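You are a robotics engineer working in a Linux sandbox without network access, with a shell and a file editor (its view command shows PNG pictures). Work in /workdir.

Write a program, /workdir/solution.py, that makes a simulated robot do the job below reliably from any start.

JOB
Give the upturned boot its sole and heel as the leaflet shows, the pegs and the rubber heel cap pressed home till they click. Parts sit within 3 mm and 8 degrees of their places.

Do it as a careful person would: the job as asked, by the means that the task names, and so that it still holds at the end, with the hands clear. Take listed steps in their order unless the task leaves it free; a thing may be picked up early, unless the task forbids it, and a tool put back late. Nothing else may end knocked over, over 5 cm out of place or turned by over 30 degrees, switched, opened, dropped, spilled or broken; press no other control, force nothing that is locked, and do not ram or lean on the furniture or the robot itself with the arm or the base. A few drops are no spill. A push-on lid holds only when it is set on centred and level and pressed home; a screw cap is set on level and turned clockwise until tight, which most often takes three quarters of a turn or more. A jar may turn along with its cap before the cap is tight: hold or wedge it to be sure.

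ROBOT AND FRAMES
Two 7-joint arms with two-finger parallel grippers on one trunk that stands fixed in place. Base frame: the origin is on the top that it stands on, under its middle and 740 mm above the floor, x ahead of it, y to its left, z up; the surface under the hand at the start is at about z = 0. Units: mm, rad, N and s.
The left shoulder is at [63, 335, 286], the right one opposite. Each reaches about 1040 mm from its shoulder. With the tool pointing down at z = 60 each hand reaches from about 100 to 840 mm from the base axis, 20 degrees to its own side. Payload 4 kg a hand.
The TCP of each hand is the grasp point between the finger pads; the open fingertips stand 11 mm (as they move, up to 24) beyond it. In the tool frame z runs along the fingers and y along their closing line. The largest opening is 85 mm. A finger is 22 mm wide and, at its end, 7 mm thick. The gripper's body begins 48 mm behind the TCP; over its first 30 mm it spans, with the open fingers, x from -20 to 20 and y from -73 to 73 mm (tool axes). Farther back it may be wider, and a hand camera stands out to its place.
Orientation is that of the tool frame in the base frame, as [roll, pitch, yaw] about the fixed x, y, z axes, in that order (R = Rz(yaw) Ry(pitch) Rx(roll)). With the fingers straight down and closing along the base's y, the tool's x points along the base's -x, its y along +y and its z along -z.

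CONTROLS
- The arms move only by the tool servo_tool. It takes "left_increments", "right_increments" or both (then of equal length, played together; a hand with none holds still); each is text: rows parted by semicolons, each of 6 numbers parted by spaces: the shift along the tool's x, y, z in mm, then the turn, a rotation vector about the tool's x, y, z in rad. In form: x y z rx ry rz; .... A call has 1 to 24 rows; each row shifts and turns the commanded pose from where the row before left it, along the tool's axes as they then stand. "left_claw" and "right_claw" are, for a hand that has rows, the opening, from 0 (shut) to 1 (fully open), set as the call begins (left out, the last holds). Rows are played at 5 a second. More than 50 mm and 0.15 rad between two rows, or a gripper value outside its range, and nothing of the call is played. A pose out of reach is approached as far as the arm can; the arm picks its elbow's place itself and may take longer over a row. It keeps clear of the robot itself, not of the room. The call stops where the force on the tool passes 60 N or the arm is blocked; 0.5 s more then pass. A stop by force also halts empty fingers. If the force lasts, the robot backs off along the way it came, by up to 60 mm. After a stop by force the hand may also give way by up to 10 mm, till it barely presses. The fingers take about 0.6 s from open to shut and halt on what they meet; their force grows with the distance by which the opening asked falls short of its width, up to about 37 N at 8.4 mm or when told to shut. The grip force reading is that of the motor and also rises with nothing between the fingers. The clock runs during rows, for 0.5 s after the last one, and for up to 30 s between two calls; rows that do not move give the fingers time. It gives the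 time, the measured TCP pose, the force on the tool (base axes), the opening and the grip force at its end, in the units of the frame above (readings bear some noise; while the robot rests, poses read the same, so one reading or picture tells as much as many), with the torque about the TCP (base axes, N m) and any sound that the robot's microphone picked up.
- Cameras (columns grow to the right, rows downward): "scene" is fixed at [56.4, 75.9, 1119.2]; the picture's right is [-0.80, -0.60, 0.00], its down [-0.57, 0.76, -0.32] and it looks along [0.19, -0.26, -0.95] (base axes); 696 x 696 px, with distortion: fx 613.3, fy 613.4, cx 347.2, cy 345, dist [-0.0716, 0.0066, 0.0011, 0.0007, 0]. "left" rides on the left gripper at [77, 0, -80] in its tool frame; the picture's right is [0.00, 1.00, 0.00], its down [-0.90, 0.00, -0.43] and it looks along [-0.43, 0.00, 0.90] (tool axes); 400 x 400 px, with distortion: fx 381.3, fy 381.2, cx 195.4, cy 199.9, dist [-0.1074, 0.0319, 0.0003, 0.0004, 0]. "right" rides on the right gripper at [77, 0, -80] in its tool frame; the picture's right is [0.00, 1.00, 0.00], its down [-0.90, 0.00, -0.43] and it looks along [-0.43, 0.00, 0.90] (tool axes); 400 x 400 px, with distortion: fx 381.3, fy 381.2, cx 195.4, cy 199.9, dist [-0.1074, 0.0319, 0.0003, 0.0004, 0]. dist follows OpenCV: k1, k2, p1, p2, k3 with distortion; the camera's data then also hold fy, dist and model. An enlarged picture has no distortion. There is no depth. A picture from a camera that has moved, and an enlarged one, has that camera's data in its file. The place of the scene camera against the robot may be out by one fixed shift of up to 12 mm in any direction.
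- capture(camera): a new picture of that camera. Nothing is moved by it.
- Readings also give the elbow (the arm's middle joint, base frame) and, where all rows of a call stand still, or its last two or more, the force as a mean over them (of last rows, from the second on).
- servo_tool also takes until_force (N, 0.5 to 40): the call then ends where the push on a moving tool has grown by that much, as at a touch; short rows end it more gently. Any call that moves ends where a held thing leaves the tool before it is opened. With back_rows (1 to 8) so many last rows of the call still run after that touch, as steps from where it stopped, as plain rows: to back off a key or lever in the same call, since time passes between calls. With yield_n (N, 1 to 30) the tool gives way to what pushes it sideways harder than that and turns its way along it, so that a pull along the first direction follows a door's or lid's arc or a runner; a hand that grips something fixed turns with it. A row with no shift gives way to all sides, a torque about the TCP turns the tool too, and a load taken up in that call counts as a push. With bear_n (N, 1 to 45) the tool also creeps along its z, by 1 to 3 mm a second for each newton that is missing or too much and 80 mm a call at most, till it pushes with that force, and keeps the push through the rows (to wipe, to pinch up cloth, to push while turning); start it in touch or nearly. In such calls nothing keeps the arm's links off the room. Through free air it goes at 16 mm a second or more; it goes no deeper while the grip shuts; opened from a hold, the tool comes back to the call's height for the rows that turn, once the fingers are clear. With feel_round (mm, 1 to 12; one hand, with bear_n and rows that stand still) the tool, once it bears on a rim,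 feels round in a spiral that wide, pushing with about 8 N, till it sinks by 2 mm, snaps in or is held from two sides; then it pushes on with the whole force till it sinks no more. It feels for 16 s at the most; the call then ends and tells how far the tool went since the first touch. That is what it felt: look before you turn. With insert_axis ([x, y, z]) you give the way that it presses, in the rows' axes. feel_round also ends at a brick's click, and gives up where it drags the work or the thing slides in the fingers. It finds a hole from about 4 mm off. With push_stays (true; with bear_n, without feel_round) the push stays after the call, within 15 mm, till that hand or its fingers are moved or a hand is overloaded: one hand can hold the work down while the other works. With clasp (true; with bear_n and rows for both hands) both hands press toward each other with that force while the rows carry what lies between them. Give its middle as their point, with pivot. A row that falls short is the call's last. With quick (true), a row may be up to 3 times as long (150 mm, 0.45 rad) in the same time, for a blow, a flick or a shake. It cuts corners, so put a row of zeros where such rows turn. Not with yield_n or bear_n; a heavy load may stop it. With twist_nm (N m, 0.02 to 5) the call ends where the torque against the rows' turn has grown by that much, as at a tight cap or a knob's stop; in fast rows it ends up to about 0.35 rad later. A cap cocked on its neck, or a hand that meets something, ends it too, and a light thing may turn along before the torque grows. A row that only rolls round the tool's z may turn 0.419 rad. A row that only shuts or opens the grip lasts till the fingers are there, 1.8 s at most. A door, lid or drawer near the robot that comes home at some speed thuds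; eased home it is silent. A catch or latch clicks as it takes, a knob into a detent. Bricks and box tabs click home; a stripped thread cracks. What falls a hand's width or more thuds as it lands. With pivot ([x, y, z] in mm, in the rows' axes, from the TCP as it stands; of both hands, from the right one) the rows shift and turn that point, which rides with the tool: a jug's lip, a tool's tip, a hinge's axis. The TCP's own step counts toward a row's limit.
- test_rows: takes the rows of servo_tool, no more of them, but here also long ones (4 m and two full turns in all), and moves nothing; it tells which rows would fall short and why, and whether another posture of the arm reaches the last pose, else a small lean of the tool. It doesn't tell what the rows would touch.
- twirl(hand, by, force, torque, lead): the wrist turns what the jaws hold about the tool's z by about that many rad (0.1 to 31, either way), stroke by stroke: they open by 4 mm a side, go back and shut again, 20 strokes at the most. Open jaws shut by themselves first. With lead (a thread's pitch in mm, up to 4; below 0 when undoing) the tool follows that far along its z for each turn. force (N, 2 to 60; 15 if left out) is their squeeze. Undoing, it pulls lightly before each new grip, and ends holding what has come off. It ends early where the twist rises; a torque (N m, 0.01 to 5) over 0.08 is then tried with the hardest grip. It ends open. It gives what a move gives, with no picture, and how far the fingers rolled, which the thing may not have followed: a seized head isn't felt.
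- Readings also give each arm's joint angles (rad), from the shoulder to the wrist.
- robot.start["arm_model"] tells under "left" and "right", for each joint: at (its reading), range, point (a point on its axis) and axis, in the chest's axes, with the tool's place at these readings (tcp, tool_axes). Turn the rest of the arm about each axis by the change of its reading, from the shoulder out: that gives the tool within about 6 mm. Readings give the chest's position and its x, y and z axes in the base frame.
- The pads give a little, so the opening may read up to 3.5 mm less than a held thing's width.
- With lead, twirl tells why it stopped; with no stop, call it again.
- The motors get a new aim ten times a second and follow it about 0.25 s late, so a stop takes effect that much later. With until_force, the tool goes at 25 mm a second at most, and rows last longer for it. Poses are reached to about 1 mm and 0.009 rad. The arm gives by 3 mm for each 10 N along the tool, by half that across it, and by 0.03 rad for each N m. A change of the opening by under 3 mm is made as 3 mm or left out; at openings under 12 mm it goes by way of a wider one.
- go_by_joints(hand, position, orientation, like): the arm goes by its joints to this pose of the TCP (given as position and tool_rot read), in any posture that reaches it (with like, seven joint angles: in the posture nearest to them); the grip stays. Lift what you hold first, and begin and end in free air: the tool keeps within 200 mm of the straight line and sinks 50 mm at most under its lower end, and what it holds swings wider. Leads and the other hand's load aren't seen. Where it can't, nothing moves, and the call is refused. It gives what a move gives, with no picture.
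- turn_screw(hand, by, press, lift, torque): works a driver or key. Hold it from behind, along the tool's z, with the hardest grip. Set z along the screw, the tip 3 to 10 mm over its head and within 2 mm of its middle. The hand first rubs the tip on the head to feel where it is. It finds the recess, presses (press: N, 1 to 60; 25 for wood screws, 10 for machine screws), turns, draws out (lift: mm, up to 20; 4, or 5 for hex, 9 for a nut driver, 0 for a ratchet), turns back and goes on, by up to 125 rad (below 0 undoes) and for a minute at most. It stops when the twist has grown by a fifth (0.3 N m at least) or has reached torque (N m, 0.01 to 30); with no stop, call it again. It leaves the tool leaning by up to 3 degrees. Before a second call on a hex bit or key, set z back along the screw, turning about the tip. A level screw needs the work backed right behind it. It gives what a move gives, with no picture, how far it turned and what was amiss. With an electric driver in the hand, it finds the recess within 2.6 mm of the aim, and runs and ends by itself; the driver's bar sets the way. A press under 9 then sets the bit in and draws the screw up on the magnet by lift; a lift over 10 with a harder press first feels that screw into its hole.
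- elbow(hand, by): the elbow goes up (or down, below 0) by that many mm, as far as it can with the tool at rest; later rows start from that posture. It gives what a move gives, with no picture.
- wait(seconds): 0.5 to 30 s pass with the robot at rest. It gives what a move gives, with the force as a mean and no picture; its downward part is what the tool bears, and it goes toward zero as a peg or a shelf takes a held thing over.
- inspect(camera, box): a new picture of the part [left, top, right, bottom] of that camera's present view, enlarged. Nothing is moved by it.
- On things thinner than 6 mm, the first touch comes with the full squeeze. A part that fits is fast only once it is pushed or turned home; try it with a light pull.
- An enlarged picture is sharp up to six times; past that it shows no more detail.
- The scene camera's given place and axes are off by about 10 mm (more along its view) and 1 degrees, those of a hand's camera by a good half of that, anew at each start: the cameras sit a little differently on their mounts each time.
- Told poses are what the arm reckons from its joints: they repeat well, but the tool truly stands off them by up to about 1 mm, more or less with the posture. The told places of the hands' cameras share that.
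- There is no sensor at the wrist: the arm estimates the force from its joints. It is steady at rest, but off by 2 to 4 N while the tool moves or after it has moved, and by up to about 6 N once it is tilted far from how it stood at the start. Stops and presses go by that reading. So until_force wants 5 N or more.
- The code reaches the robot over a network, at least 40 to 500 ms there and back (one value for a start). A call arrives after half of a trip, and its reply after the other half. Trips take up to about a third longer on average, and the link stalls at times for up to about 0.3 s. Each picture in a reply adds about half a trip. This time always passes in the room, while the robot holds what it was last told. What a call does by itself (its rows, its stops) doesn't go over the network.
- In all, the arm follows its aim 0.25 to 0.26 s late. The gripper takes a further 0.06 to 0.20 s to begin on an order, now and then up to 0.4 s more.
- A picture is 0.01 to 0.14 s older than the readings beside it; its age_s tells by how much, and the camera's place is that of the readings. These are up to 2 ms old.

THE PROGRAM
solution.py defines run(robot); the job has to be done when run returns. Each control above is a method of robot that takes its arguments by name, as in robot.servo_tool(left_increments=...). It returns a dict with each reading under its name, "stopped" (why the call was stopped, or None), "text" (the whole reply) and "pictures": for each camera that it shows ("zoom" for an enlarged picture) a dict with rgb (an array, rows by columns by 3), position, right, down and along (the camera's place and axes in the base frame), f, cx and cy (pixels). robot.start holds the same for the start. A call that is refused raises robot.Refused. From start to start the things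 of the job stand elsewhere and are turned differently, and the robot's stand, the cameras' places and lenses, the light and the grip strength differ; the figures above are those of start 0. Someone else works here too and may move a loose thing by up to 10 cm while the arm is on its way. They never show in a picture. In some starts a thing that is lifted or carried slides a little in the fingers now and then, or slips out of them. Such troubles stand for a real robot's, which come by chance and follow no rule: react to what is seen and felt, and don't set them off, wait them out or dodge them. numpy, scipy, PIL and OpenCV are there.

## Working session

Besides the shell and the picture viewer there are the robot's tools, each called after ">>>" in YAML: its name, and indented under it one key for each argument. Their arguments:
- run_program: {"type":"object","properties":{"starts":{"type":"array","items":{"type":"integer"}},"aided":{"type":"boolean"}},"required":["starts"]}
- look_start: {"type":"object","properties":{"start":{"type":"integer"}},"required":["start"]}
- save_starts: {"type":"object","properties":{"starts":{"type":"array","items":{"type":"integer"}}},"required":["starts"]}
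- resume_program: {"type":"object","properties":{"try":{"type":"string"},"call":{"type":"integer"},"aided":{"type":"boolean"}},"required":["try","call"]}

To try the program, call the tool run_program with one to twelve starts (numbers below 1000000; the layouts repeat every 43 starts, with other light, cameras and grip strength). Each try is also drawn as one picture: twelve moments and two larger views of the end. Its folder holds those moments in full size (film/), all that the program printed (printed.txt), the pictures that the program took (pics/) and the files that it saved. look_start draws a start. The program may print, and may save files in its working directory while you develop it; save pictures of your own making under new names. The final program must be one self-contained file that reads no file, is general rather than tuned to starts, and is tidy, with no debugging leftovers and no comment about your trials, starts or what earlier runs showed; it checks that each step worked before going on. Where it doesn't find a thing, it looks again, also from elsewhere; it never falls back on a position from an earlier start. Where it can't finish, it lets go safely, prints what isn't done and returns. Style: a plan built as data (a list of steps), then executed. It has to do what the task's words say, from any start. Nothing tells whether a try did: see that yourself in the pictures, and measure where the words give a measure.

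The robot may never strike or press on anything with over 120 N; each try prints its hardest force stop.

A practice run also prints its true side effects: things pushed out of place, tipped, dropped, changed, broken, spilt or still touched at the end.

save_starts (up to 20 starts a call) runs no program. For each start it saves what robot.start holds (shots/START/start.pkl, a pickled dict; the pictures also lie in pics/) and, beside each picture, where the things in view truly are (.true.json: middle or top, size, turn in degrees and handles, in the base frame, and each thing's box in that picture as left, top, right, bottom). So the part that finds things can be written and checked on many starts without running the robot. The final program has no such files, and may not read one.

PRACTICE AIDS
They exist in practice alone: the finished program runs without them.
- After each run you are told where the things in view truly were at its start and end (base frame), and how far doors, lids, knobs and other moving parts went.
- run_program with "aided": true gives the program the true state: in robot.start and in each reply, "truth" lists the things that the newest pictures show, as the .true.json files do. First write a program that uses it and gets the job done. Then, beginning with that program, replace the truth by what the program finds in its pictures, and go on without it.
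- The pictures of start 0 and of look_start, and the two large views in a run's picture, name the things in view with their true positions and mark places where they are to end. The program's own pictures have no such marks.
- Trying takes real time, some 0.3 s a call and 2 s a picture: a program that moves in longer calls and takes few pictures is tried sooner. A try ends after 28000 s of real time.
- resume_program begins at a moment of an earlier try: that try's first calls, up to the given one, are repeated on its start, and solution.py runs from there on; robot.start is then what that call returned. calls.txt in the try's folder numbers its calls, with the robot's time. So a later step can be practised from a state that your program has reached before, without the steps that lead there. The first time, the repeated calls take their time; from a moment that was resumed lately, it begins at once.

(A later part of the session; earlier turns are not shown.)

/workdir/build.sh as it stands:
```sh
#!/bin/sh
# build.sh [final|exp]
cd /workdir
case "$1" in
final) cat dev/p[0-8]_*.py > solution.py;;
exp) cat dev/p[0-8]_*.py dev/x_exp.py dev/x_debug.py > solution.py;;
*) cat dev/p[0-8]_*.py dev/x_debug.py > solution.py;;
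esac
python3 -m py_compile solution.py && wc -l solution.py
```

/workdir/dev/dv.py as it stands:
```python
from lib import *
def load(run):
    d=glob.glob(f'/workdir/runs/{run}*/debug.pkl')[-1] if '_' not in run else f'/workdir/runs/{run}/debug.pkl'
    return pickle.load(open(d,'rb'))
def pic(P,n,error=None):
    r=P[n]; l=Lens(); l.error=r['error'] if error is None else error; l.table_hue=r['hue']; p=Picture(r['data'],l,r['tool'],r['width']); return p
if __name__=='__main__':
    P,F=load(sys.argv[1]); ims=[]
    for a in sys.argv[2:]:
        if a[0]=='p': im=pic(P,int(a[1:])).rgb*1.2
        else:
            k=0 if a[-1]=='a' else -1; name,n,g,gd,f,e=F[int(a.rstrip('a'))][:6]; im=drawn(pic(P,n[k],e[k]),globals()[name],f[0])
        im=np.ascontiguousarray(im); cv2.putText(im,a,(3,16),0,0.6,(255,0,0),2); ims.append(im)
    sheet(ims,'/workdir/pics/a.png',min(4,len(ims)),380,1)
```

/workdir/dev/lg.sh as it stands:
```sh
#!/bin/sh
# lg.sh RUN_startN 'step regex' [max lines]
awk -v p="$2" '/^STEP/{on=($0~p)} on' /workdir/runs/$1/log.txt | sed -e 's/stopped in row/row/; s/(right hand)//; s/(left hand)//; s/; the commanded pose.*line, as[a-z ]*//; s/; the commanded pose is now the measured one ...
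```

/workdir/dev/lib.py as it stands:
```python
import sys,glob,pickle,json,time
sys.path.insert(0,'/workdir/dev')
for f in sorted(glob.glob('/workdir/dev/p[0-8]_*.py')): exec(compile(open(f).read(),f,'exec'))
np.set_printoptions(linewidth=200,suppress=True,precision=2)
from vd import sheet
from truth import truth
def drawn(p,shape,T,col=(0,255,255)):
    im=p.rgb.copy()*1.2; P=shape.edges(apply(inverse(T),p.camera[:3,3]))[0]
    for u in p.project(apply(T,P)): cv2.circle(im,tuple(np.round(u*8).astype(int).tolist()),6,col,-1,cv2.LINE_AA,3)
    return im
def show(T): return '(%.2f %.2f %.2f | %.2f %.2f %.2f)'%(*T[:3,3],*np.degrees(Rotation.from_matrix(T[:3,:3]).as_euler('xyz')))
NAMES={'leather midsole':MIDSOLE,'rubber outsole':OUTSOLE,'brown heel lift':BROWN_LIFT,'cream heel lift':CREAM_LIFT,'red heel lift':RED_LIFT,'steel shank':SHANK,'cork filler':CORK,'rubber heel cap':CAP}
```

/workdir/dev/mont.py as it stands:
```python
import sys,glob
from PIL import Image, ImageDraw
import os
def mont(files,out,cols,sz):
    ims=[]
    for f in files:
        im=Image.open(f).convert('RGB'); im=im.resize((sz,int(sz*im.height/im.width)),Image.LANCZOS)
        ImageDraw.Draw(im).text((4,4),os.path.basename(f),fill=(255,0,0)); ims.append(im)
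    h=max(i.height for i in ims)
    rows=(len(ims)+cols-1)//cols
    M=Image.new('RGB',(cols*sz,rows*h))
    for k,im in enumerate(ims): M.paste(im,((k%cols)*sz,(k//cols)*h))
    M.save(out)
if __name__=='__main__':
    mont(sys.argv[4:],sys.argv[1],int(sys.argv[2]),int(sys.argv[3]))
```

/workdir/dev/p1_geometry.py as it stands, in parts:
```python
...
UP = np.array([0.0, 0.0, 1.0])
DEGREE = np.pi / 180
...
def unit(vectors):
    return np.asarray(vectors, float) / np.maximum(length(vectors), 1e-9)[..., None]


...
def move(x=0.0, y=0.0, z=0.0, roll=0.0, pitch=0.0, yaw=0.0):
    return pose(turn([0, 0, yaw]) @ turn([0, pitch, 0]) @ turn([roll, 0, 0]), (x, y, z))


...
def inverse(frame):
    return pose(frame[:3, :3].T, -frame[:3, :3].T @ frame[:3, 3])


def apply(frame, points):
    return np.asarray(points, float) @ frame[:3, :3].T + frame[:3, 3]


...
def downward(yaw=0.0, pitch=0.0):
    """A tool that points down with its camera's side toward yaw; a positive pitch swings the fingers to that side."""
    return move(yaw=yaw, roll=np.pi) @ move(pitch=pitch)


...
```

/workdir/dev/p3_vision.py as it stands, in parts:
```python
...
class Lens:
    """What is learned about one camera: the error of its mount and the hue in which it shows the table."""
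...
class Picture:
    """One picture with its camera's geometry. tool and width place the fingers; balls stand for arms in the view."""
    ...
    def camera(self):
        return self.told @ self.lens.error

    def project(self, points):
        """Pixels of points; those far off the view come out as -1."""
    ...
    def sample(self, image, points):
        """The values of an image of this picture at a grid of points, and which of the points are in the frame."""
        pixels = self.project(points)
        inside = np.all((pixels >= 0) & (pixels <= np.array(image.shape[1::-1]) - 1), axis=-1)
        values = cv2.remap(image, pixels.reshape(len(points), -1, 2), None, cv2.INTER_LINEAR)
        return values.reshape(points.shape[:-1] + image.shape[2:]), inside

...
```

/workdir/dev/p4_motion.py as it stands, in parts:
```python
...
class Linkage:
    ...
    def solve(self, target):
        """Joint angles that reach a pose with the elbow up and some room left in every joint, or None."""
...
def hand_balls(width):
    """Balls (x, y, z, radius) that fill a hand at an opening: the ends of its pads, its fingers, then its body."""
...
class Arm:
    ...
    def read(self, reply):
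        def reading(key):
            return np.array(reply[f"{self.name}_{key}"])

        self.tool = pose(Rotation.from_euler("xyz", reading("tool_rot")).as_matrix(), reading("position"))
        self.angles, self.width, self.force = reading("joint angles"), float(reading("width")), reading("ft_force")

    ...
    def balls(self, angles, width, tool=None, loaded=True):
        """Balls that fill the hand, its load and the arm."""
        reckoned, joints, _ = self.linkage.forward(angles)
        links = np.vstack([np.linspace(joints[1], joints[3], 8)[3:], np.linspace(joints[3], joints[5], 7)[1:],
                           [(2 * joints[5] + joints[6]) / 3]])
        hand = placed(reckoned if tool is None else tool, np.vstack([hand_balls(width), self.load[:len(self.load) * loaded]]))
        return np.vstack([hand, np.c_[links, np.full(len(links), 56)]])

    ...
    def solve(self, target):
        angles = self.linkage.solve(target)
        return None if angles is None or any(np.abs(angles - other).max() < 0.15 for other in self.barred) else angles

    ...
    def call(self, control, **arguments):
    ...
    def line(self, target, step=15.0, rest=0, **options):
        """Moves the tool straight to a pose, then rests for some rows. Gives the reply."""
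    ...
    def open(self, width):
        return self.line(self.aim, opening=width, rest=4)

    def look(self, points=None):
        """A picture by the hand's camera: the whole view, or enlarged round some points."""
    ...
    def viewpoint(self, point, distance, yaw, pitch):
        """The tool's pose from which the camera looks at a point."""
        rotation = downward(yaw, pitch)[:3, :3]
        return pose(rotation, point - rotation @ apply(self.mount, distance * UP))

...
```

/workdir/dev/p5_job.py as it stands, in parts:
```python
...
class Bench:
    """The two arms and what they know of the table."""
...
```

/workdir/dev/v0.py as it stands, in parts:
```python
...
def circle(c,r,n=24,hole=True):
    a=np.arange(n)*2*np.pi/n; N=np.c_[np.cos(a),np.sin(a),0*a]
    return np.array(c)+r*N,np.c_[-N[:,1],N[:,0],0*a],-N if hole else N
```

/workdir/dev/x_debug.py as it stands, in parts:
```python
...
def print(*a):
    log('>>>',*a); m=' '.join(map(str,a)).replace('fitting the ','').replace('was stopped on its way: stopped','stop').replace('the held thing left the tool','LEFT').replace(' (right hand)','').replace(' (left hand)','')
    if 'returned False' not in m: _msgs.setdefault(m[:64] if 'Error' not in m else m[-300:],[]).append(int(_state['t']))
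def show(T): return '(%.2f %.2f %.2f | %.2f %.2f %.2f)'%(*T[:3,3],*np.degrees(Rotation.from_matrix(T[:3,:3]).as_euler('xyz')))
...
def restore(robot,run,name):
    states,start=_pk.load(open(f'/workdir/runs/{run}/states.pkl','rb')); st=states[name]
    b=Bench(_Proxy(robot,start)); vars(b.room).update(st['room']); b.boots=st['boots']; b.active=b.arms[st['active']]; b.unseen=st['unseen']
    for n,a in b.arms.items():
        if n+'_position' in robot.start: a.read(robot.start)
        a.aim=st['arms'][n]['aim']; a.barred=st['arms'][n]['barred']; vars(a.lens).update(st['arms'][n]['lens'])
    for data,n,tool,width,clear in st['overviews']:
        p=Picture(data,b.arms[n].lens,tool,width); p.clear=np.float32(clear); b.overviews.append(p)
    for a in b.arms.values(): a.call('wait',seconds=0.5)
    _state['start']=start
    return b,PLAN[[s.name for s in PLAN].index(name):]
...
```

```bash
cd /workdir && for s in 3 11 1; do dev/lg.sh 025_start$s 'outsole' 26 175 | grep -v "opening': 85" | sed "s/{'until_force.*}//" | sed 's/err \[[^]]*\]//' | cut -c1-130 | head -22; done
```

```text
STEP rubber outsole call 247
 l travel t501 #248 [208.4 242.7 207.1]  w63.2 F[ 0. -0. 1.] 
 fit82 OUTSOLE p[79] (162.37 330.88 -0.07 | 2.38 -0.91 -57.39) sup 0.89 moved [-2.36 -0.66 0.62 2.4 -0.85 2.63]
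 fit83 OUTSOLE p[79] (245.84 195.28 3.21 | -29.06 2.45 118.01) sup 0.54 moved [ 2.35 3.48 -2.58 -29.01 2.9 -1.32]
 fit84 OUTSOLE p[79] (161.59 326.61 -29.31 | -13.56 -22.61 -56.41) sup 0.63 moved [ -9.2 0.38 2.14 -12.33 -5.79 2.72]
 fit85 OUTSOLE p[79] (241.03 198.18 -17.52 | -18.28 2.55 118.36) sup 0.58 moved [ 0.28 4.77 -23.6 -18.31 19.83 1.53]
 fit86 OUTSOLE p[79] (162.39 330.87 0.10 | 2.45 -0.81 -57.40) sup 0.89 moved [ -2.41 -0.66 -0.05 2.06 -17.94 2.97]
 fit87 OUTSOLE p[79] (256.44 189.81 -9.04 | -17.46 3.37 122.29) sup 0.48 moved [ -3.13 0.95 -16.73 -17.78 -14.06 0.14]
 fit88 None p[79] (163.20 330.24 3.80 | 2.73 -5.07 -57.19) sup 0.61 moved [-1.35 -0.74 -3.62 2.59 -5.14 -3.06]
 fit89 None p[79] (251.54 198.97 13.54 | 25.23 1.72 123.75) sup 0.54 moved [ 1.75 -1.38 -3.36 25.26 1.2 -2.59]
 fit90 None p[79] (163.18 330.25 3.64 | 2.92 -5.09 -57.19) sup 0.61 moved [-2.42 -0.75 -3.19 2.29 12.02 -3.44]
 fit91 None p[79] (257.94 205.74 -4.41 | 36.25 -2.28 127.47) sup 0.60 moved [ -1.18 -4.91 -16.01 36.29 14.87 -3.31]
 fit92 None p[79] (162.72 330.65 1.67 | 2.64 -2.42 -57.44) sup 0.59 moved [ 1.01 -1.24 -9.55 3.06 -19.68 -2.97]
 fit93 None p[79] (250.45 207.96 63.43 | -29.30 19.27 128.49) sup 0.48 moved [ -2.36 -1.62 23.92 -30.07 1.43 2.85]
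 fit94 OUTSOLE p[80] (162.44 330.87 0.44 | 1.69 -0.65 -57.45) sup 0.93 moved [ 0.11 0.12 0.14 -0.69 0.26 -0.06]
 grip right (112.00 0.75 25.73 | 180.00 0.00 180.00) pitch 0 cost 3.0 side 1 cpu 0.6
 r travel t446 #251 [221.1 236.4 72.4]  w51.5 F[ 1. 2. -0.] 
>>> fitting the rubber outsole: the right arm has no free way
 l travel t514 #252 [427. 428.5 660. ]  w85.3 F[ 1. 0. -1.] 
 r travel t518 #253 [200.1 250.1 198. ]  w51.5 F[1. 1. 1.] 
 fit95 OUTSOLE p[81] (162.86 330.21 0.15 | 3.09 -0.86 -57.38) sup 0.89 moved [-1.95 -0.32 0.02 3.1 -0.79 2.64]
 fit96 OUTSOLE p[81] (245.83 193.27 0.46 | -25.42 -0.31 118.17) sup 0.62 moved [ 0.62 3.74 -1.89 -25.43 0.1 -1.87]
STEP rubber outsole call 194
 l travel t447 #196 [313.7 157.3 189.7]  w71.3 F[ 1. 2. -1.] 
 fit69 OUTSOLE p[65] (319.78 97.01 15.25 | 8.83 4.55 93.72) sup 0.87 moved [ 0.3 -0.97 8.31 8.92 4.37 -2.63]
 fit70 OUTSOLE p[65] (306.15 246.72 52.06 | -35.50 17.72 -86.56) sup 0.67 moved [ 8.05 2.6 24.32 -34.82 17.92 3.03]
 fit71 OUTSOLE p[65] (325.19 102.01 -19.79 | 2.40 -17.55 95.17) sup 0.63 moved [-1.95 -3.44 3.83 2.15 -0.38 -0.78]
 fit72 OUTSOLE p[65] (306.37 250.83 -21.32 | -30.16 -13.01 -86.79) sup 0.67 moved [ -1.01 2.23 -6.16 -30.87 4.79 -1.53]
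 fit73 OUTSOLE p[65] (319.78 97.06 15.42 | 8.74 4.64 93.71) sup 0.87 moved [ -2.13 -0.98 8.09 9.14 -12.7 -1.3 ]
 fit74 OUTSOLE p[65] (304.95 252.22 28.65 | -19.24 18.96 -84.91) sup 0.58 moved [ 2.11 1.47 1.47 -18.96 1.9 -0.56]
 fit75 None p[65] (319.91 97.59 15.69 | 7.12 1.43 93.66) sup 0.68 moved [ 1.99 -0.85 -0.78 7.14 1.28 -2.43]
 fit76 None p[65] (308.36 245.75 55.16 | 20.30 14.58 -86.40) sup 0.60 moved [ 4.95 -1.91 20.71 20.5 14. -4.95]
 fit77 None p[65] (320.16 97.71 14.65 | 5.41 -0.56 94.05) sup 0.63 moved [ 2.39 -0.64 0.26 5.07 16.52 -2.71]
 fit78 None p[65] (305.17 242.59 37.43 | 11.75 17.98 -83.97) sup 0.61 moved [ 5.64 -2.55 -3.31 11.38 35.05 -3.57]
 fit79 None p[65] (319.67 96.70 14.74 | 7.61 5.02 93.01) sup 0.72 moved [ 2.61 -1.37 -6.21 8.16 -12.35 -2.13]
 fit80 None p[65] (310.75 241.52 77.77 | -4.22 29.14 -84.69) sup 0.51 moved [-6.01 1.34 24.33 -3.93 11.97 -0.19]
 fit81 OUTSOLE p[66] (319.78 97.00 15.54 | 9.33 4.63 93.76) sup 0.92 moved [-0.02 -0.01 0.17 0.49 0.09 0.03]
 grip left (63.48 -1.14 24.20 | 180.00 -0.23 180.00) pitch 10 cost 0.3 side 1 cpu 0.1
 l travel t471 #204 [327.6 166.6 78.3]  w85.3 F[-0. -0. -1.] 
 l line t472 #205 [327.6 166.6 78.3]  w66.2 F[-0. -0. -1.] {'opening': 66.5} 
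 fit82 OUTSOLE p[66, 67] (320.02 97.11 14.97 | 8.60 4.24 93.68) sup 0.93 moved [ 0.06 -0.22 0.04 -0.72 -0.41 -0.02]
 l line t474 #207 [324.1 164.4 57.6]  w66.2 F[-0. -0. 1.]  
 l line t476 #208 [320.6 162.3 34. ]  w66.2 F[-0. 1. -0.]  
 l line t478 #209 [320.6 162.3 34. ]  w46.4 F[ 0. -1. 1.] {'opening': 45.5} 
STEP rubber outsole call 249
 l travel t554 #250 [427.2 428.4 660. ]  w85.2 F[-2. 3. -2.] 
 r travel t558 #251 [159.6 64.2 212.6]  w67.2 F[ 1. 4. -1.] 
 fit77 OUTSOLE p[78] (237.54 92.38 9.94 | -2.17 5.08 -169.18) sup 0.96 moved [ 0.02 0.2 2.24 -2.11 5.1 -1.08]
 fit78 OUTSOLE p[79] (237.42 92.45 10.64 | -1.03 5.48 -169.10) sup 0.98 moved [ 0.12 -0.21 0.16 1.13 0.4 0.09]
 grip right (64.67 -1.14 22.77 | 180.00 -9.77 0.00) pitch 0 cost 1.5 side 1 cpu 0.1
 l travel t563 #255 [328.8 598.7 660. ]  w85.2 F[-2. 3. -2.] 
 r travel t568 #256 [175.4 80.4 72. ]  w85.2 F[ 1. -4. 9.] 
 r line t570 #257 [175.4 80.4 72. ]  w66.4 F[ 0. -4. 9.] {'opening': 66.5} 
 fit79 OUTSOLE p[79, 80] (237.55 92.35 12.22 | 0.85 5.98 -169.11) sup 0.95 moved [-0.16 -0.29 0.9 1.88 0.49 -0.01]
 r line t572 #259 [173.3 81.9 52.1]  w66.4 F[ 1. 1. -1.]  row 2 : FORCE
>>> fitting the rubber outsole: the right hand was stopped on its way: row 2 : FORCE
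 l travel t575 #260 [427.2 428.4 660. ]  w85.2 F[-2. 4. -1.] 
 r travel t577 #261 [162.2 60.6 215. ]  w66.4 F[-0. 1. -3.] 
 fit80 OUTSOLE p[81] (238.14 92.56 9.07 | -2.01 4.45 -169.22) sup 0.94 moved [ 0.58 -0.61 -0.15 -1.97 4.47 -1.14]
 fit81 OUTSOLE p[82] (238.14 92.66 9.58 | -1.47 4.68 -169.23) sup 0.97 moved [-0.02 -0.22 0.2 0.54 0.22 -0. ]
 grip right (78.81 -0.53 24.38 | 180.00 -9.77 0.00) pitch 0 cost 2.2 side 1 cpu 0.1
 l travel t583 #265 [328.8 598.7 660. ]  w85.2 F[-0. 2. -1.] 
 r travel t586 #266 [163.2 77.1 72.3]  w85.2 F[-0. -0. -1.] 
 r line t587 #267 [163.2 77.1 72.3]  w70.5 F[-0. -0. -1.] {'opening': 70.0} 
 fit82 OUTSOLE p[82, 83] (237.77 92.34 11.29 | 1.02 5.55 -169.15) sup 0.95 moved [ 0.45 -0.17 0.56 2.49 0.87 0.08]
 r line t590 #269 [159.9 78.8 51.9]  w70.5 F[ 0. 1. -0.]  
```

```bash
cd /workdir && for s in 3 11 1; do echo S$s; dev/lg.sh 025_start$s 'outsole' 300 175 | grep -B1 -A7 "opening': [45][0-9]" | grep -v "^--" | sed "s/{'until_force.*}//" | sed 's/err \[[^]]*\]//' | cut -c1-120 | head -14; done; grep "^ *[lr] travel" runs/025_start1/log.txt | grep -A0 "#256"; python3 - <<'E'
import re
t=open('/workdir/runs/025_start1/calls.txt').read().split('\n')
print([l[:150] for l in t[255:258]])
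E
```

```text
S3
 r line t535 #261 [195.4 276.5 24.6]  w66.3 F[0. 1. 2.]  
 r line t537 #262 [195.4 276.5 24.6]  w46.3 F[0. 2. 3.] {'opening': 45.5} 
 r line t539 #263 [195.4 276.5 69.6]  w46.0 F[ 1. 1. -2.] 
 fit109 None p[84] (161.79 329.36 44.18 | -0.29 -0.87 -57.17) sup 0.98 moved [ 0.14 -0.87 0.08 -0.97 0.17 0.32]
 r travel t545 #266 [267. 12.3 214.4]  w46.0 F[0. 2. 0.] 
 fit110 None p[85] (268.10 75.01 189.96 | -0.21 0.30 -89.81) sup 1.00 moved [ 0.09 0.36 0.07 -0.15 0.08 -0.15]
 r line t546 #268 [266.6 12.4 198.3]  w46.0 F[0. 1. 1.]  
 r line t548 #269 [266.6 12.4 189.3]  w46.0 F[0. 1. 0.]  
 fit111 None p[86] (267.71 75.49 170.83 | -0.16 4.61 -89.80) sup 0.96 moved [ 0.47 -0.1 -0.21 -0.13 4.54 0.13]
 r line t637 #308 [ 68.4 151.3 22.7]  w67.1 F[-0. 0. 2.]  
 r line t639 #309 [ 68.4 151.3 22.7]  w45.2 F[0. 1. 4.] {'opening': 45.5} 
 r line t640 #310 [ 68.4 151.3 67.7]  w45.2 F[ 1. 1. -0.] 
 fit132 None p[96] (34.92 205.66 46.04 | 0.86 2.72 -57.85) sup 0.94 moved [-0.11 -0.11 -0.11 0.17 0.41 0.51]
 r travel t645 #313 [266.8 12.3 214.1]  w45.2 F[-0. 1. -0.] 
S11
 l line t476 #208 [320.6 162.3 34. ]  w66.2 F[-0. 1. -0.]  
 l line t478 #209 [320.6 162.3 34. ]  w46.4 F[ 0. -1. 1.] {'opening': 45.5} 
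 l line t480 #210 [320.6 162.3 79. ]  w46.4 F[-0. 1. -2.] 
 fit83 None p[68] (321.47 96.76 59.87 | 9.11 5.03 94.16) sup 0.92 moved [-0.03 -1.03 -0.57 0.46 0.87 0.47]
 l travel t495 #213 [266.8 63.2 214.7]  w46.4 F[-0. 1. -1.] 
 fit84 None p[69] (267.29 127.20 188.81 | 0.67 -0.46 -90.08) sup 0.94 moved [-1.36 0.16 0.06 0.4 -0.36 0.12]
 l line t496 #215 [266.8 61.8 198.8]  w46.4 F[-0. 0. 0.]  
 l line t498 #216 [266.8 61.8 189.8]  w46.4 F[ 1. 0. -1.]  
 fit85 None p[70] (267.30 126.49 168.41 | 0.34 2.85 -90.16) sup 0.97 moved [ 0.57 -0.07 0.1 0.3 2.95 -0.08]
 l line t587 #250 [430.6 434.6 21.5]  w64.4 F[ 0. 2. -0.]  
 l line t589 #251 [430.6 434.6 21.5]  w44.3 F[0. 0. 2.] {'opening': 42.9} 
 l line t590 #252 [430.6 434.6 66.5]  w43.2 F[-1. 1. -3.] row 6 : the held thing left the tool 
>>> fitting the rubber outsole: the left hand was stopped on its way: row 6 : the held thing left the tool
 l line t592 #253 [430.2 434.8 65. ]  w0.0 F[-1. 2. -3.] {'opening': 0.0} 
S1
 r line t592 #270 [158.2 78.1 27.9]  w70.5 F[-1. 2. -2.]  
 r line t594 #271 [158.2 78.1 27.9]  w48.8 F[-1. 2. 1.] {'opening': 49.0} 
 r line t596 #272 [158.2 78.1 72.9]  w48.8 F[-2. 2. -3.] 
 fit83 None p[84] (236.82 93.07 55.99 | 1.00 6.00 -168.55) sup 0.95 moved [ 0.42 -0.03 -0.88 0.03 0.34 0.61]
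 r travel t596 #273 [266.7 97.8 214.7]  w48.8 F[-2. 2. -3.] 
>>> fitting the rubber outsole: the right arm has no free way
 r line t600 #274 [158.2 78.1 72.9]  w32.4 F[-2. 2. -3.] {'opening': 0.0} 
 r line t602 #275 [158.2 78.1 107.9]  w32.4 F[-6. 3. -3.]  
 r travel t603 #276 [165.3 76.9 94.7]  w32.4 F[-11. 2. -2.] 
  r travel t568 #256 [175.4  80.4  72. ] err [-0.39 -0.3  -4.84 -0.81 -1.2   0.35] w85.2 F[ 1. -4.  9.]   
['256 568.4 s go_by_joints', '257 570.3 s servo_tool', '258 570.6 s capture']
```

```bash
cd /workdir && cat > dev/off.py <<'E'
from dv import *
class Fake:
    class Refused(Exception): pass
    def __init__(s,start): s.start=start
def bench_at(run,name):
    states,start=pickle.load(open(f'/workdir/runs/{run}/states.pkl','rb')); st=states[name]
    b=Bench(Fake(start)); vars(b.room).update(st['room']); b.boots=st['boots']; b.active=b.arms[st['active']]; b.unseen=st['unseen']
    for n,a in b.arms.items():
        a.aim=a.tool=st['arms'][n]['aim']; vars(a.lens).update(st['arms'][n]['lens']); s=a.linkage.solve(a.aim); a.angles=a.angles if s is None else s
    return b
def put(a,tool,width=None):
    a.aim=a.tool=tool; a.angles=a.linkage.solve(tool); a.width=width or a.width
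E
cd dev && python3 - <<'E'
from off import *
b=bench_at('025_start1','rubber outsole'); P,F=load('025_start1')
a=b.right; T=P[80]['tool']; put(a,T,66.4); print(show(T), show(b.room.boot), a.angles)
B=a.balls(a.angles,85)
for nm,f in (('boot',b.room.boot_distance),('body',b.room.body_distance),('all',b.room.distance)):
    d=f(B[:,:3])-B[:,3]; i=np.argsort(d)[:3]; print(nm,[(int(k),B[k].round(0).tolist(),round(d[k],1)) for k in i])
E
ls ../runs/025_start1/film | tr '\n' ' '; python3 - <<'E'
import cv2,glob
fs=sorted(glob.glob('/workdir/runs/025_start1/film/*'))
print(cv2.imread(fs[0]).shape)
E
```

```text
(176.40 80.30 76.70 | 178.65 -3.09 -169.31) (267.12 175.79 142.75 | 0.00 0.00 -90.10) [ 1.23  0.6  -0.02  1.89 -0.08  0.66  2.14]
boot [(19, [182.0, 79.0, 182.0, 45.0], np.float64(16.3)), (17, [190.0, 27.0, 137.0, 21.0], np.float64(22.1)), (18, [181.0, 79.0, 149.0, 26.0], np.float64(26.5))]
body [(19, [182.0, 79.0, 182.0, 45.0], np.float64(16.3)), (17, [190.0, 27.0, 137.0, 21.0], np.float64(22.1)), (18, [181.0, 79.0, 149.0, 26.0], np.float64(26.5))]
all [(19, [182.0, 79.0, 182.0, 45.0], np.float64(16.3)), (17, [190.0, 27.0, 137.0, 21.0], np.float64(22.1)), (18, [181.0, 79.0, 149.0, 26.0], np.float64(26.5))]
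00_0s.png 01_37s.png 02_68s.png 03_99s.png 04_135s.png 05_186s.png 06_237s.png 07_298s.png 08_376s.png 09_466s.png 10_577s.png 11_701s.png (400, 640, 3)
```

View /workdir/runs/025_start1/film.png

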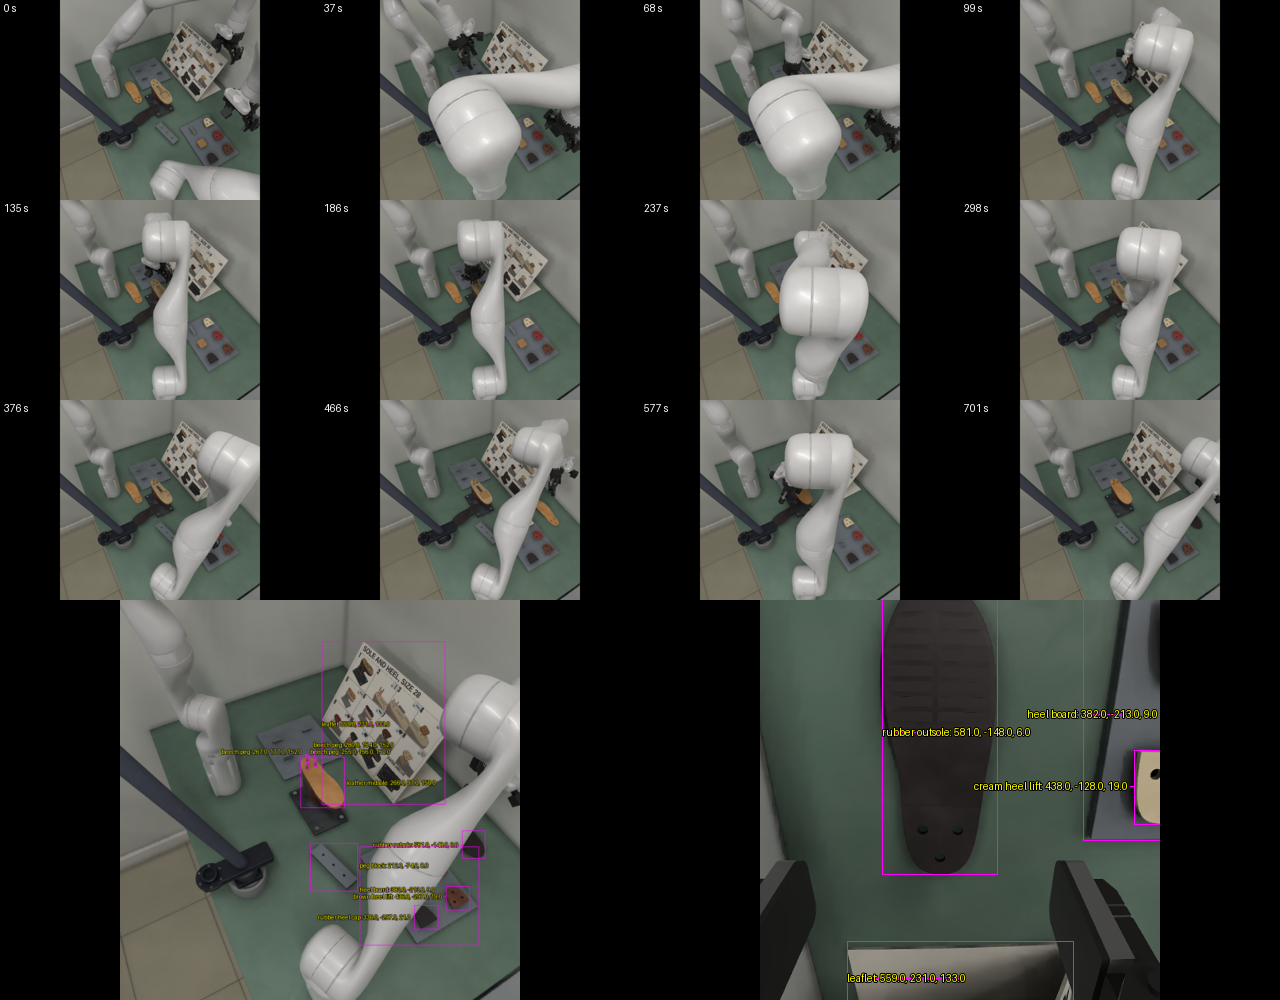

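```bash
cd /workdir && cat > dev/x_exp.py <<'E'
def experiment(robot):
    import PIL.Image as I
    r=robot.wait(seconds=0.5); _bi.print(r['right_position'],r['right_ft_force'],r['right_moment'])
    p=robot.capture(camera='scene')['pictures']['scene']
    pic=Picture(p,Lens()); u=pic.project(np.array([[176,80,140.]]))[0]
    z=robot.inspect(camera='scene',box=[int(u[0]-90),int(u[1]-90),int(u[0]+90),int(u[1]+90)])
    r=robot.go_by_joints(hand='left',position=[330,330,200],orientation=Rotation.from_matrix(downward(-120*DEGREE,70*DEGREE)[:3,:3]).as_euler('xyz').tolist())
    robot.capture(camera='left')
E
./build.sh exp
```

```text
1749 solution.py
```

>>> resume_program:
  try: "025_start1"
  call: 257

```text
start 1: the program ran to its end; ended at 579 s after 5 calls; force stops 0; side effects: none; picture: runs/026_start1/film.png
truly, at the start (base frame, mm): leather midsole middle [169.0, 267.0, 5.0], turned 91.0 degrees; rubber outsole middle [159.0, 77.0, 12.0], turned -169.0 degrees; brown heel lift middle [436.0, -297.0, 19.0], turned -91.0 degrees; cream heel lift middle [438.0, -128.0, 19.0], turned -91.0 degrees; red heel lift middle [437.0, -213.0, 19.0], turned -91.0 degrees; steel shank middle [338.0, -128.0, 19.0], turned -91.0 degrees; cork filler middle [337.0, -213.0, 19.0], turned -91.0 degrees; beech peg middle [202.0, -35.0, 21.0], turned -76.0 degrees; beech peg middle [212.0, -74.0, 21.0], turned -76.0 degrees; beech peg middle [221.0, -113.0, 21.0], turned -76.0 degrees; rubber heel cap middle [336.0, -297.0, 21.0], turned -91.0 degrees; heel board middle [382.0, -213.0, 9.0], turned -91.0 degrees; leaflet middle [559.0, 231.0, 133.0], turned -88.0 degrees; peg block middle [212.0, -74.0, 8.0], turned -76.0 degrees
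truly, at the end (base frame, mm): leather midsole middle [268.0, 96.0, 150.0], turned -90.0 degrees; rubber outsole middle [159.0, 77.0, 12.0], turned -169.0 degrees; brown heel lift middle [436.0, -297.0, 19.0], turned -91.0 degrees; cream heel lift middle [438.0, -128.0, 19.0], turned -91.0 degrees; red heel lift middle [437.0, -213.0, 19.0], turned -91.0 degrees; beech peg middle [279.0, 154.0, 152.0], turned -58.0 degrees; rubber heel cap middle [336.0, -297.0, 21.0], turned -91.0 degrees; sole board middle [327.0, 367.0, 14.0], turned -90.0 degrees; leaflet middle [559.0, 231.0, 133.0], turned -88.0 degrees; heel board middle [382.0, -213.0, 9.0], turned -91.0 degrees
[176.2, 80.4, 76.6] [0.3, -3.6, 9.0] [0.12, -0.4, -0.15]
```

```bash
cd /workdir && ls runs/026_start1/pics | tail -8; python3 dev/mont.py pics/a.png 2 600 $(ls runs/026_start1/pics/*.png | tail -2)
```

```text
299_scene.json
299_scene.png
300_zoom.json
300_zoom.png
302_left.json
302_left.png
```

View /workdir/pics/a.png

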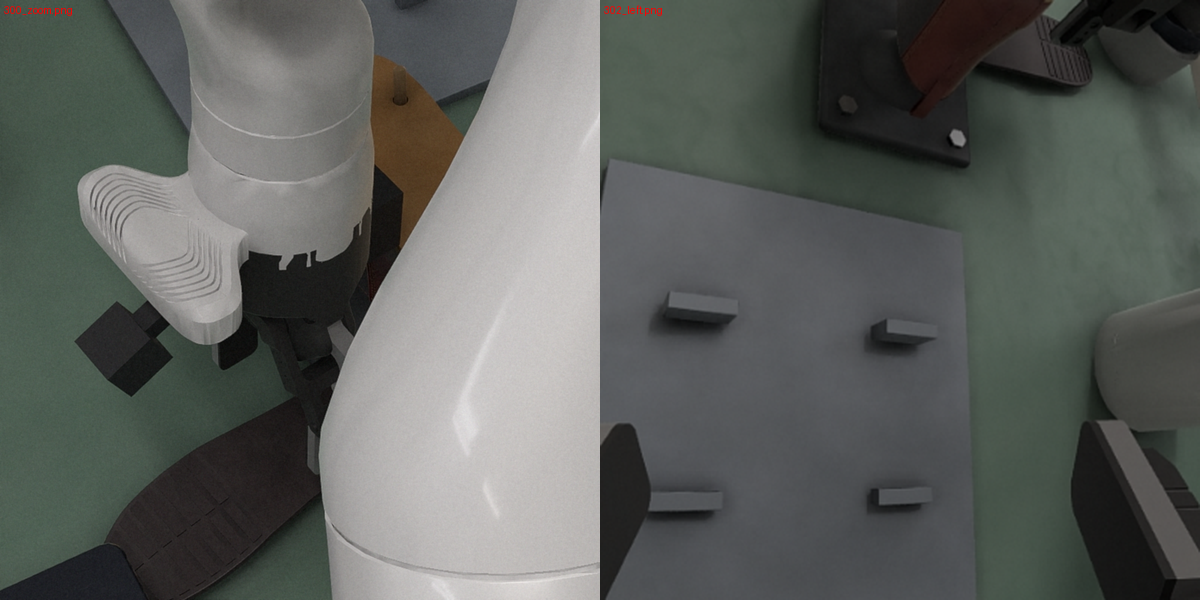

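```bash
cd /workdir && cat > dev/x_exp.py <<'E'
def experiment(robot):
    b=Bench(robot); L,R=b.left,b.right
    def go(a,T): 
        a.call('go_by_joints',hand=a.name,position=T[:3,3].tolist(),orientation=Rotation.from_matrix(T[:3,:3]).as_euler('xyz').tolist(),like=a.linkage.solve(T).tolist()); a.aim=T
    go(L,move(330,230,470)@downward(0,0))
    go(L,L.viewpoint(np.array([330,-170,420.]),430,-90*DEGREE,115*DEGREE))
    out=[]
    for yaw in (0,90,45):
        go(R,move(330,-170,300)@downward(yaw*DEGREE)); p=L.look(); out.append((p.n,R.tool))
    _pk.dump(out,open('hand.pkl','wb'))
E
./build.sh exp
```

```text
1751 solution.py
```

>>> run_program:
  starts: [17]

```text
start 17: the program ran to its end; ended at 9 s after 2 calls; force stops 0; side effects: none; picture: runs/027_start17/film.png
truly, at the start (base frame, mm): leather midsole middle [174.0, 90.0, 5.0], turned -56.0 degrees; rubber outsole middle [292.0, 308.0, 12.0], turned 52.0 degrees; brown heel lift middle [465.0, -338.0, 19.0], turned -93.0 degrees; cream heel lift middle [473.0, -169.0, 19.0], turned -93.0 degrees; red heel lift middle [469.0, -254.0, 19.0], turned -93.0 degrees; steel shank middle [373.0, -165.0, 19.0], turned -93.0 degrees; cork filler middle [369.0, -250.0, 19.0], turned -93.0 degrees; beech peg middle [240.0, -117.0, 21.0], turned -87.0 degrees; beech peg middle [242.0, -157.0, 21.0], turned -87.0 degrees; beech peg middle [244.0, -197.0, 21.0], turned -87.0 degrees; rubber heel cap middle [365.0, -335.0, 21.0], turned -93.0 degrees; leaflet middle [641.0, 67.0, 133.0], turned -90.0 degrees; spindle middle [396.0, -806.0, 24.0], turned -90.0 degrees
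truly, at the end (base frame, mm): leather midsole middle [174.0, 90.0, 5.0], turned -56.0 degrees; rubber outsole middle [292.0, 308.0, 12.0], turned 52.0 degrees; brown heel lift middle [465.0, -338.0, 19.0], turned -93.0 degrees; cream heel lift middle [473.0, -169.0, 19.0], turned -93.0 degrees; red heel lift middle [469.0, -254.0, 19.0], turned -93.0 degrees; steel shank middle [373.0, -165.0, 19.0], turned -93.0 degrees; cork filler middle [369.0, -250.0, 19.0], turned -93.0 degrees; beech peg middle [240.0, -117.0, 21.0], turned -87.0 degrees; beech peg middle [242.0, -157.0, 21.0], turned -87.0 degrees; beech peg middle [244.0, -197.0, 21.0], turned -87.0 degrees; rubber heel cap middle [365.0, -335.0, 21.0], turned -93.0 degrees; spindle middle [396.0, -806.0, 24.0], turned -90.0 degrees
52, in go
    a.call('go_by_joints',hand=a.name,position=T[:3,3] @8
```

```bash
cd /workdir/dev && python3 - <<'E'
from off import *
b=bench_at('024_start17','peg 1'); L=b.left
for yaw,p in ((-90,115),(-90,100),(90,-65),(90,-50),(-70,110),(-110,110),(-60,110)):
  for pt in ([330,-170,420.],[450,-200,350],[500,-300,400]):
    T=L.viewpoint(np.array(pt),400,yaw*DEGREE,p*DEGREE); print(yaw,p,pt,T[:3,3].round(0),L.linkage.solve(T))
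E
```

```text
-90 115 [330, -170, 420.0] [327. 132. 390.] [-1.05  1.31 -1.14  2.38 -1.15  0.95  2.85]
-90 115 [450, -200, 350] [447. 102. 320.] [-0.19  1.03 -0.07  2.01  1.68 -1.96 -0.11]
-90 115 [500, -300, 400] [497.   2. 370.] [ 0.12  0.93  0.02  1.88  1.31 -1.96 -0.36]
-90 100 [330, -170, 420.0] [327. 129. 469.] [-0.38  0.31 -0.    2.3  -1.33  1.91  2.62]
-90 100 [450, -200, 350] [447.  99. 399.] [-0.25  0.64 -0.08  2.03 -1.47  1.77  2.65]
-90 100 [500, -300, 400] [497.  -1. 449.] [ 0.13  0.59  0.11  1.85  1.38 -1.72 -0.72]
90 -65 [330, -170, 420.0] [333. 132. 450.] [-0.3  -0.01  0.    1.99 -1.05  1.64 -1.07]
90 -65 [450, -200, 350] [453. 102. 380.] [-0.18  0.33 -0.06  1.83 -1.12  1.42 -0.99]
90 -65 [500, -300, 400] [503.   2. 430.] [ 0.03  0.38 -0.11  1.58 -1.16  1.29 -1.27]
90 -50 [330, -170, 420.0] [333. 114. 527.] [-0.05 -0.1   0.02  1.6  -0.87  1.67 -1.57]
90 -50 [450, -200, 350] [453.  84. 457.] [-0.02  0.2  -0.05  1.51 -0.87  1.46 -1.48]
90 -50 [500, -300, 400] [503. -16. 507.] [ 0.18  0.35 -0.1   1.15 -0.81  1.42 -1.8 ]
-70 110 [330, -170, 420.0] [224. 114. 417.] None
-70 110 [450, -200, 350] [344.  84. 347.] None
-70 110 [500, -300, 400] [394. -16. 397.] None
-110 110 [330, -170, 420.0] [431. 116. 417.] [-0.29  0.83 -0.25  1.76 -1.29  1.96  2.5 ]
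-110 110 [450, -200, 350] [551.  86. 347.] [-0.18  1.14 -0.26  1.27 -1.36  1.94  2.31]
-110 110 [500, -300, 400] [601. -14. 397.] [ 0.11  1.13  0.02  1.02  1.38 -1.96 -1.07]
-60 110 [330, -170, 420.0] [176.  91. 417.] None
-60 110 [450, -200, 350] [296.  61. 347.] None
-60 110 [500, -300, 400] [346. -39. 397.] None
```

```bash
cd /workdir && sed -i 's/430,-90\*DEGREE,115\*DEGREE/400,90*DEGREE,-65*DEGREE/' dev/x_exp.py && sed -i "s/m\[:64\] if 'Error' not in m else m\[-300:\]/m[:64] if 'File' not in m else m[-300:]/" dev/x_debug.py && ./build.sh exp
```

```text
1751 solution.py
```

>>> resume_program:
  try: "027_start17"
  call: 1

```text
start 17: the program ran to its end; ended at 9 s after 0 calls; force stops 0; side effects: none; picture: runs/028_start17/film.png
truly, at the start (base frame, mm): leather midsole middle [174.0, 90.0, 5.0], turned -56.0 degrees; rubber outsole middle [292.0, 308.0, 12.0], turned 52.0 degrees; brown heel lift middle [465.0, -338.0, 19.0], turned -93.0 degrees; cream heel lift middle [473.0, -169.0, 19.0], turned -93.0 degrees; red heel lift middle [469.0, -254.0, 19.0], turned -93.0 degrees; steel shank middle [373.0, -165.0, 19.0], turned -93.0 degrees; cork filler middle [369.0, -250.0, 19.0], turned -93.0 degrees; beech peg middle [240.0, -117.0, 21.0], turned -87.0 degrees; beech peg middle [242.0, -157.0, 21.0], turned -87.0 degrees; beech peg middle [244.0, -197.0, 21.0], turned -87.0 degrees; rubber heel cap middle [365.0, -335.0, 21.0], turned -93.0 degrees; leaflet middle [641.0, 67.0, 133.0], turned -90.0 degrees; spindle middle [396.0, -806.0, 24.0], turned -90.0 degrees
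truly, at the end (base frame, mm): leather midsole middle [174.0, 90.0, 5.0], turned -56.0 degrees; rubber outsole middle [292.0, 308.0, 12.0], turned 52.0 degrees; brown heel lift middle [465.0, -338.0, 19.0], turned -93.0 degrees; cream heel lift middle [473.0, -169.0, 19.0], turned -93.0 degrees; red heel lift middle [469.0, -254.0, 19.0], turned -93.0 degrees; steel shank middle [373.0, -165.0, 19.0], turned -93.0 degrees; cork filler middle [369.0, -250.0, 19.0], turned -93.0 degrees; beech peg middle [240.0, -117.0, 21.0], turned -87.0 degrees; beech peg middle [242.0, -157.0, 21.0], turned -87.0 degrees; beech peg middle [244.0, -197.0, 21.0], turned -87.0 degrees; rubber heel cap middle [365.0, -335.0, 21.0], turned -93.0 degrees; spindle middle [396.0, -806.0, 24.0], turned -90.0 degrees
(robot, "left"), Arm(robot, "right")
                            ~~~^^^^^^^^^^^^^^^
  File "solution.py", line 699, in __init__
    self.first_view = Picture(robot.start["pictures"][name], self.lens, self.tool, self.width)
                              ~~~~~~~~~~~~~~~~~~~~~~~^^^^^^
KeyError: 'left'
 @0
```

>>> run_program:
  starts: [17]

```text
start 17: the program ran to its end; ended at 27 s after 8 calls; force stops 0; side effects: none; picture: runs/029_start17/film.png
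truly, at the start (base frame, mm): leather midsole middle [174.0, 90.0, 5.0], turned -56.0 degrees; rubber outsole middle [292.0, 308.0, 12.0], turned 52.0 degrees; brown heel lift middle [465.0, -338.0, 19.0], turned -93.0 degrees; cream heel lift middle [473.0, -169.0, 19.0], turned -93.0 degrees; red heel lift middle [469.0, -254.0, 19.0], turned -93.0 degrees; steel shank middle [373.0, -165.0, 19.0], turned -93.0 degrees; cork filler middle [369.0, -250.0, 19.0], turned -93.0 degrees; beech peg middle [240.0, -117.0, 21.0], turned -87.0 degrees; beech peg middle [242.0, -157.0, 21.0], turned -87.0 degrees; beech peg middle [244.0, -197.0, 21.0], turned -87.0 degrees; rubber heel cap middle [365.0, -335.0, 21.0], turned -93.0 degrees; leaflet middle [641.0, 67.0, 133.0], turned -90.0 degrees; spindle middle [396.0, -806.0, 24.0], turned -90.0 degrees
truly, at the end (base frame, mm): leather midsole middle [174.0, 90.0, 5.0], turned -56.0 degrees; rubber outsole middle [292.0, 308.0, 12.0], turned 52.0 degrees; brown heel lift middle [465.0, -338.0, 19.0], turned -93.0 degrees; cream heel lift middle [473.0, -169.0, 19.0], turned -93.0 degrees; red heel lift middle [469.0, -254.0, 19.0], turned -93.0 degrees; steel shank middle [373.0, -165.0, 19.0], turned -93.0 degrees; cork filler middle [369.0, -250.0, 19.0], turned -93.0 degrees; beech peg middle [240.0, -117.0, 21.0], turned -87.0 degrees; beech peg middle [242.0, -157.0, 21.0], turned -87.0 degrees; beech peg middle [244.0, -197.0, 21.0], turned -87.0 degrees; rubber heel cap middle [365.0, -335.0, 21.0], turned -93.0 degrees; peg block middle [242.0, -157.0, 8.0], turned -87.0 degrees; heel board middle [414.0, -252.0, 9.0], turned -93.0 degrees; leaflet middle [641.0, 67.0, 133.0], turned -90.0 degrees
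```

```bash
cd /workdir/dev && cat > handview.py <<'E'
from dv import *
P,F=load('029_start17'); H=pickle.load(open('/workdir/runs/029_start17/hand.pkl','rb')); ims=[]
for n,T in H:
    p=pic(P,n); eye=apply(inverse(T),p.camera[:3,3]); h=unit(np.cross(eye*[1,1,0],UP))
    u,v=np.meshgrid(np.arange(-130,130,0.5),np.arange(-290,40,0.5))
    pts=u[...,None]*h+v[...,None]*UP
    im=p.sample(p.rgb,apply(T,pts))[0]; im=np.ascontiguousarray(255*(np.clip(im,0,255)/255)**0.6)
    for k in range(-120,130,20): cv2.line(im,(2*(k+130),0),(2*(k+130),8),(255,0,0)); cv2.putText(im,str(k),(2*(k+130)-12,20),0,0.35,(255,0,0))
    for k in range(-280,40,20): cv2.line(im,(0,2*(k+290)),(8,2*(k+290)),(255,0,0)); cv2.putText(im,str(k),(10,2*(k+290)+4),0,0.35,(255,0,0))
    for b in hand_balls(85): cv2.circle(im,(int(2*(b[:3]@h+130)),int(2*(b[2]+290))),int(2*b[3]),(0,200,255),1)
    print(h,eye); ims.append(im)
cv2.imwrite('/workdir/pics/a.png',np.hstack(ims)[...,::-1])
E
python3 handview.py
```

```text
[-1.  0.  0.] [  -0.23 -400.33 -117.24]
[-0. -1.  0.] [ 399.94   -0.69 -118.9 ]
[-0.71 -0.7   0.  ] [ 282.47 -284.35 -116.52][ WARN:0@0.498] global loadsave.cpp:1063 imwrite_ Unsupported depth image for selected encoder is fallbacked to CV_8U.
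```

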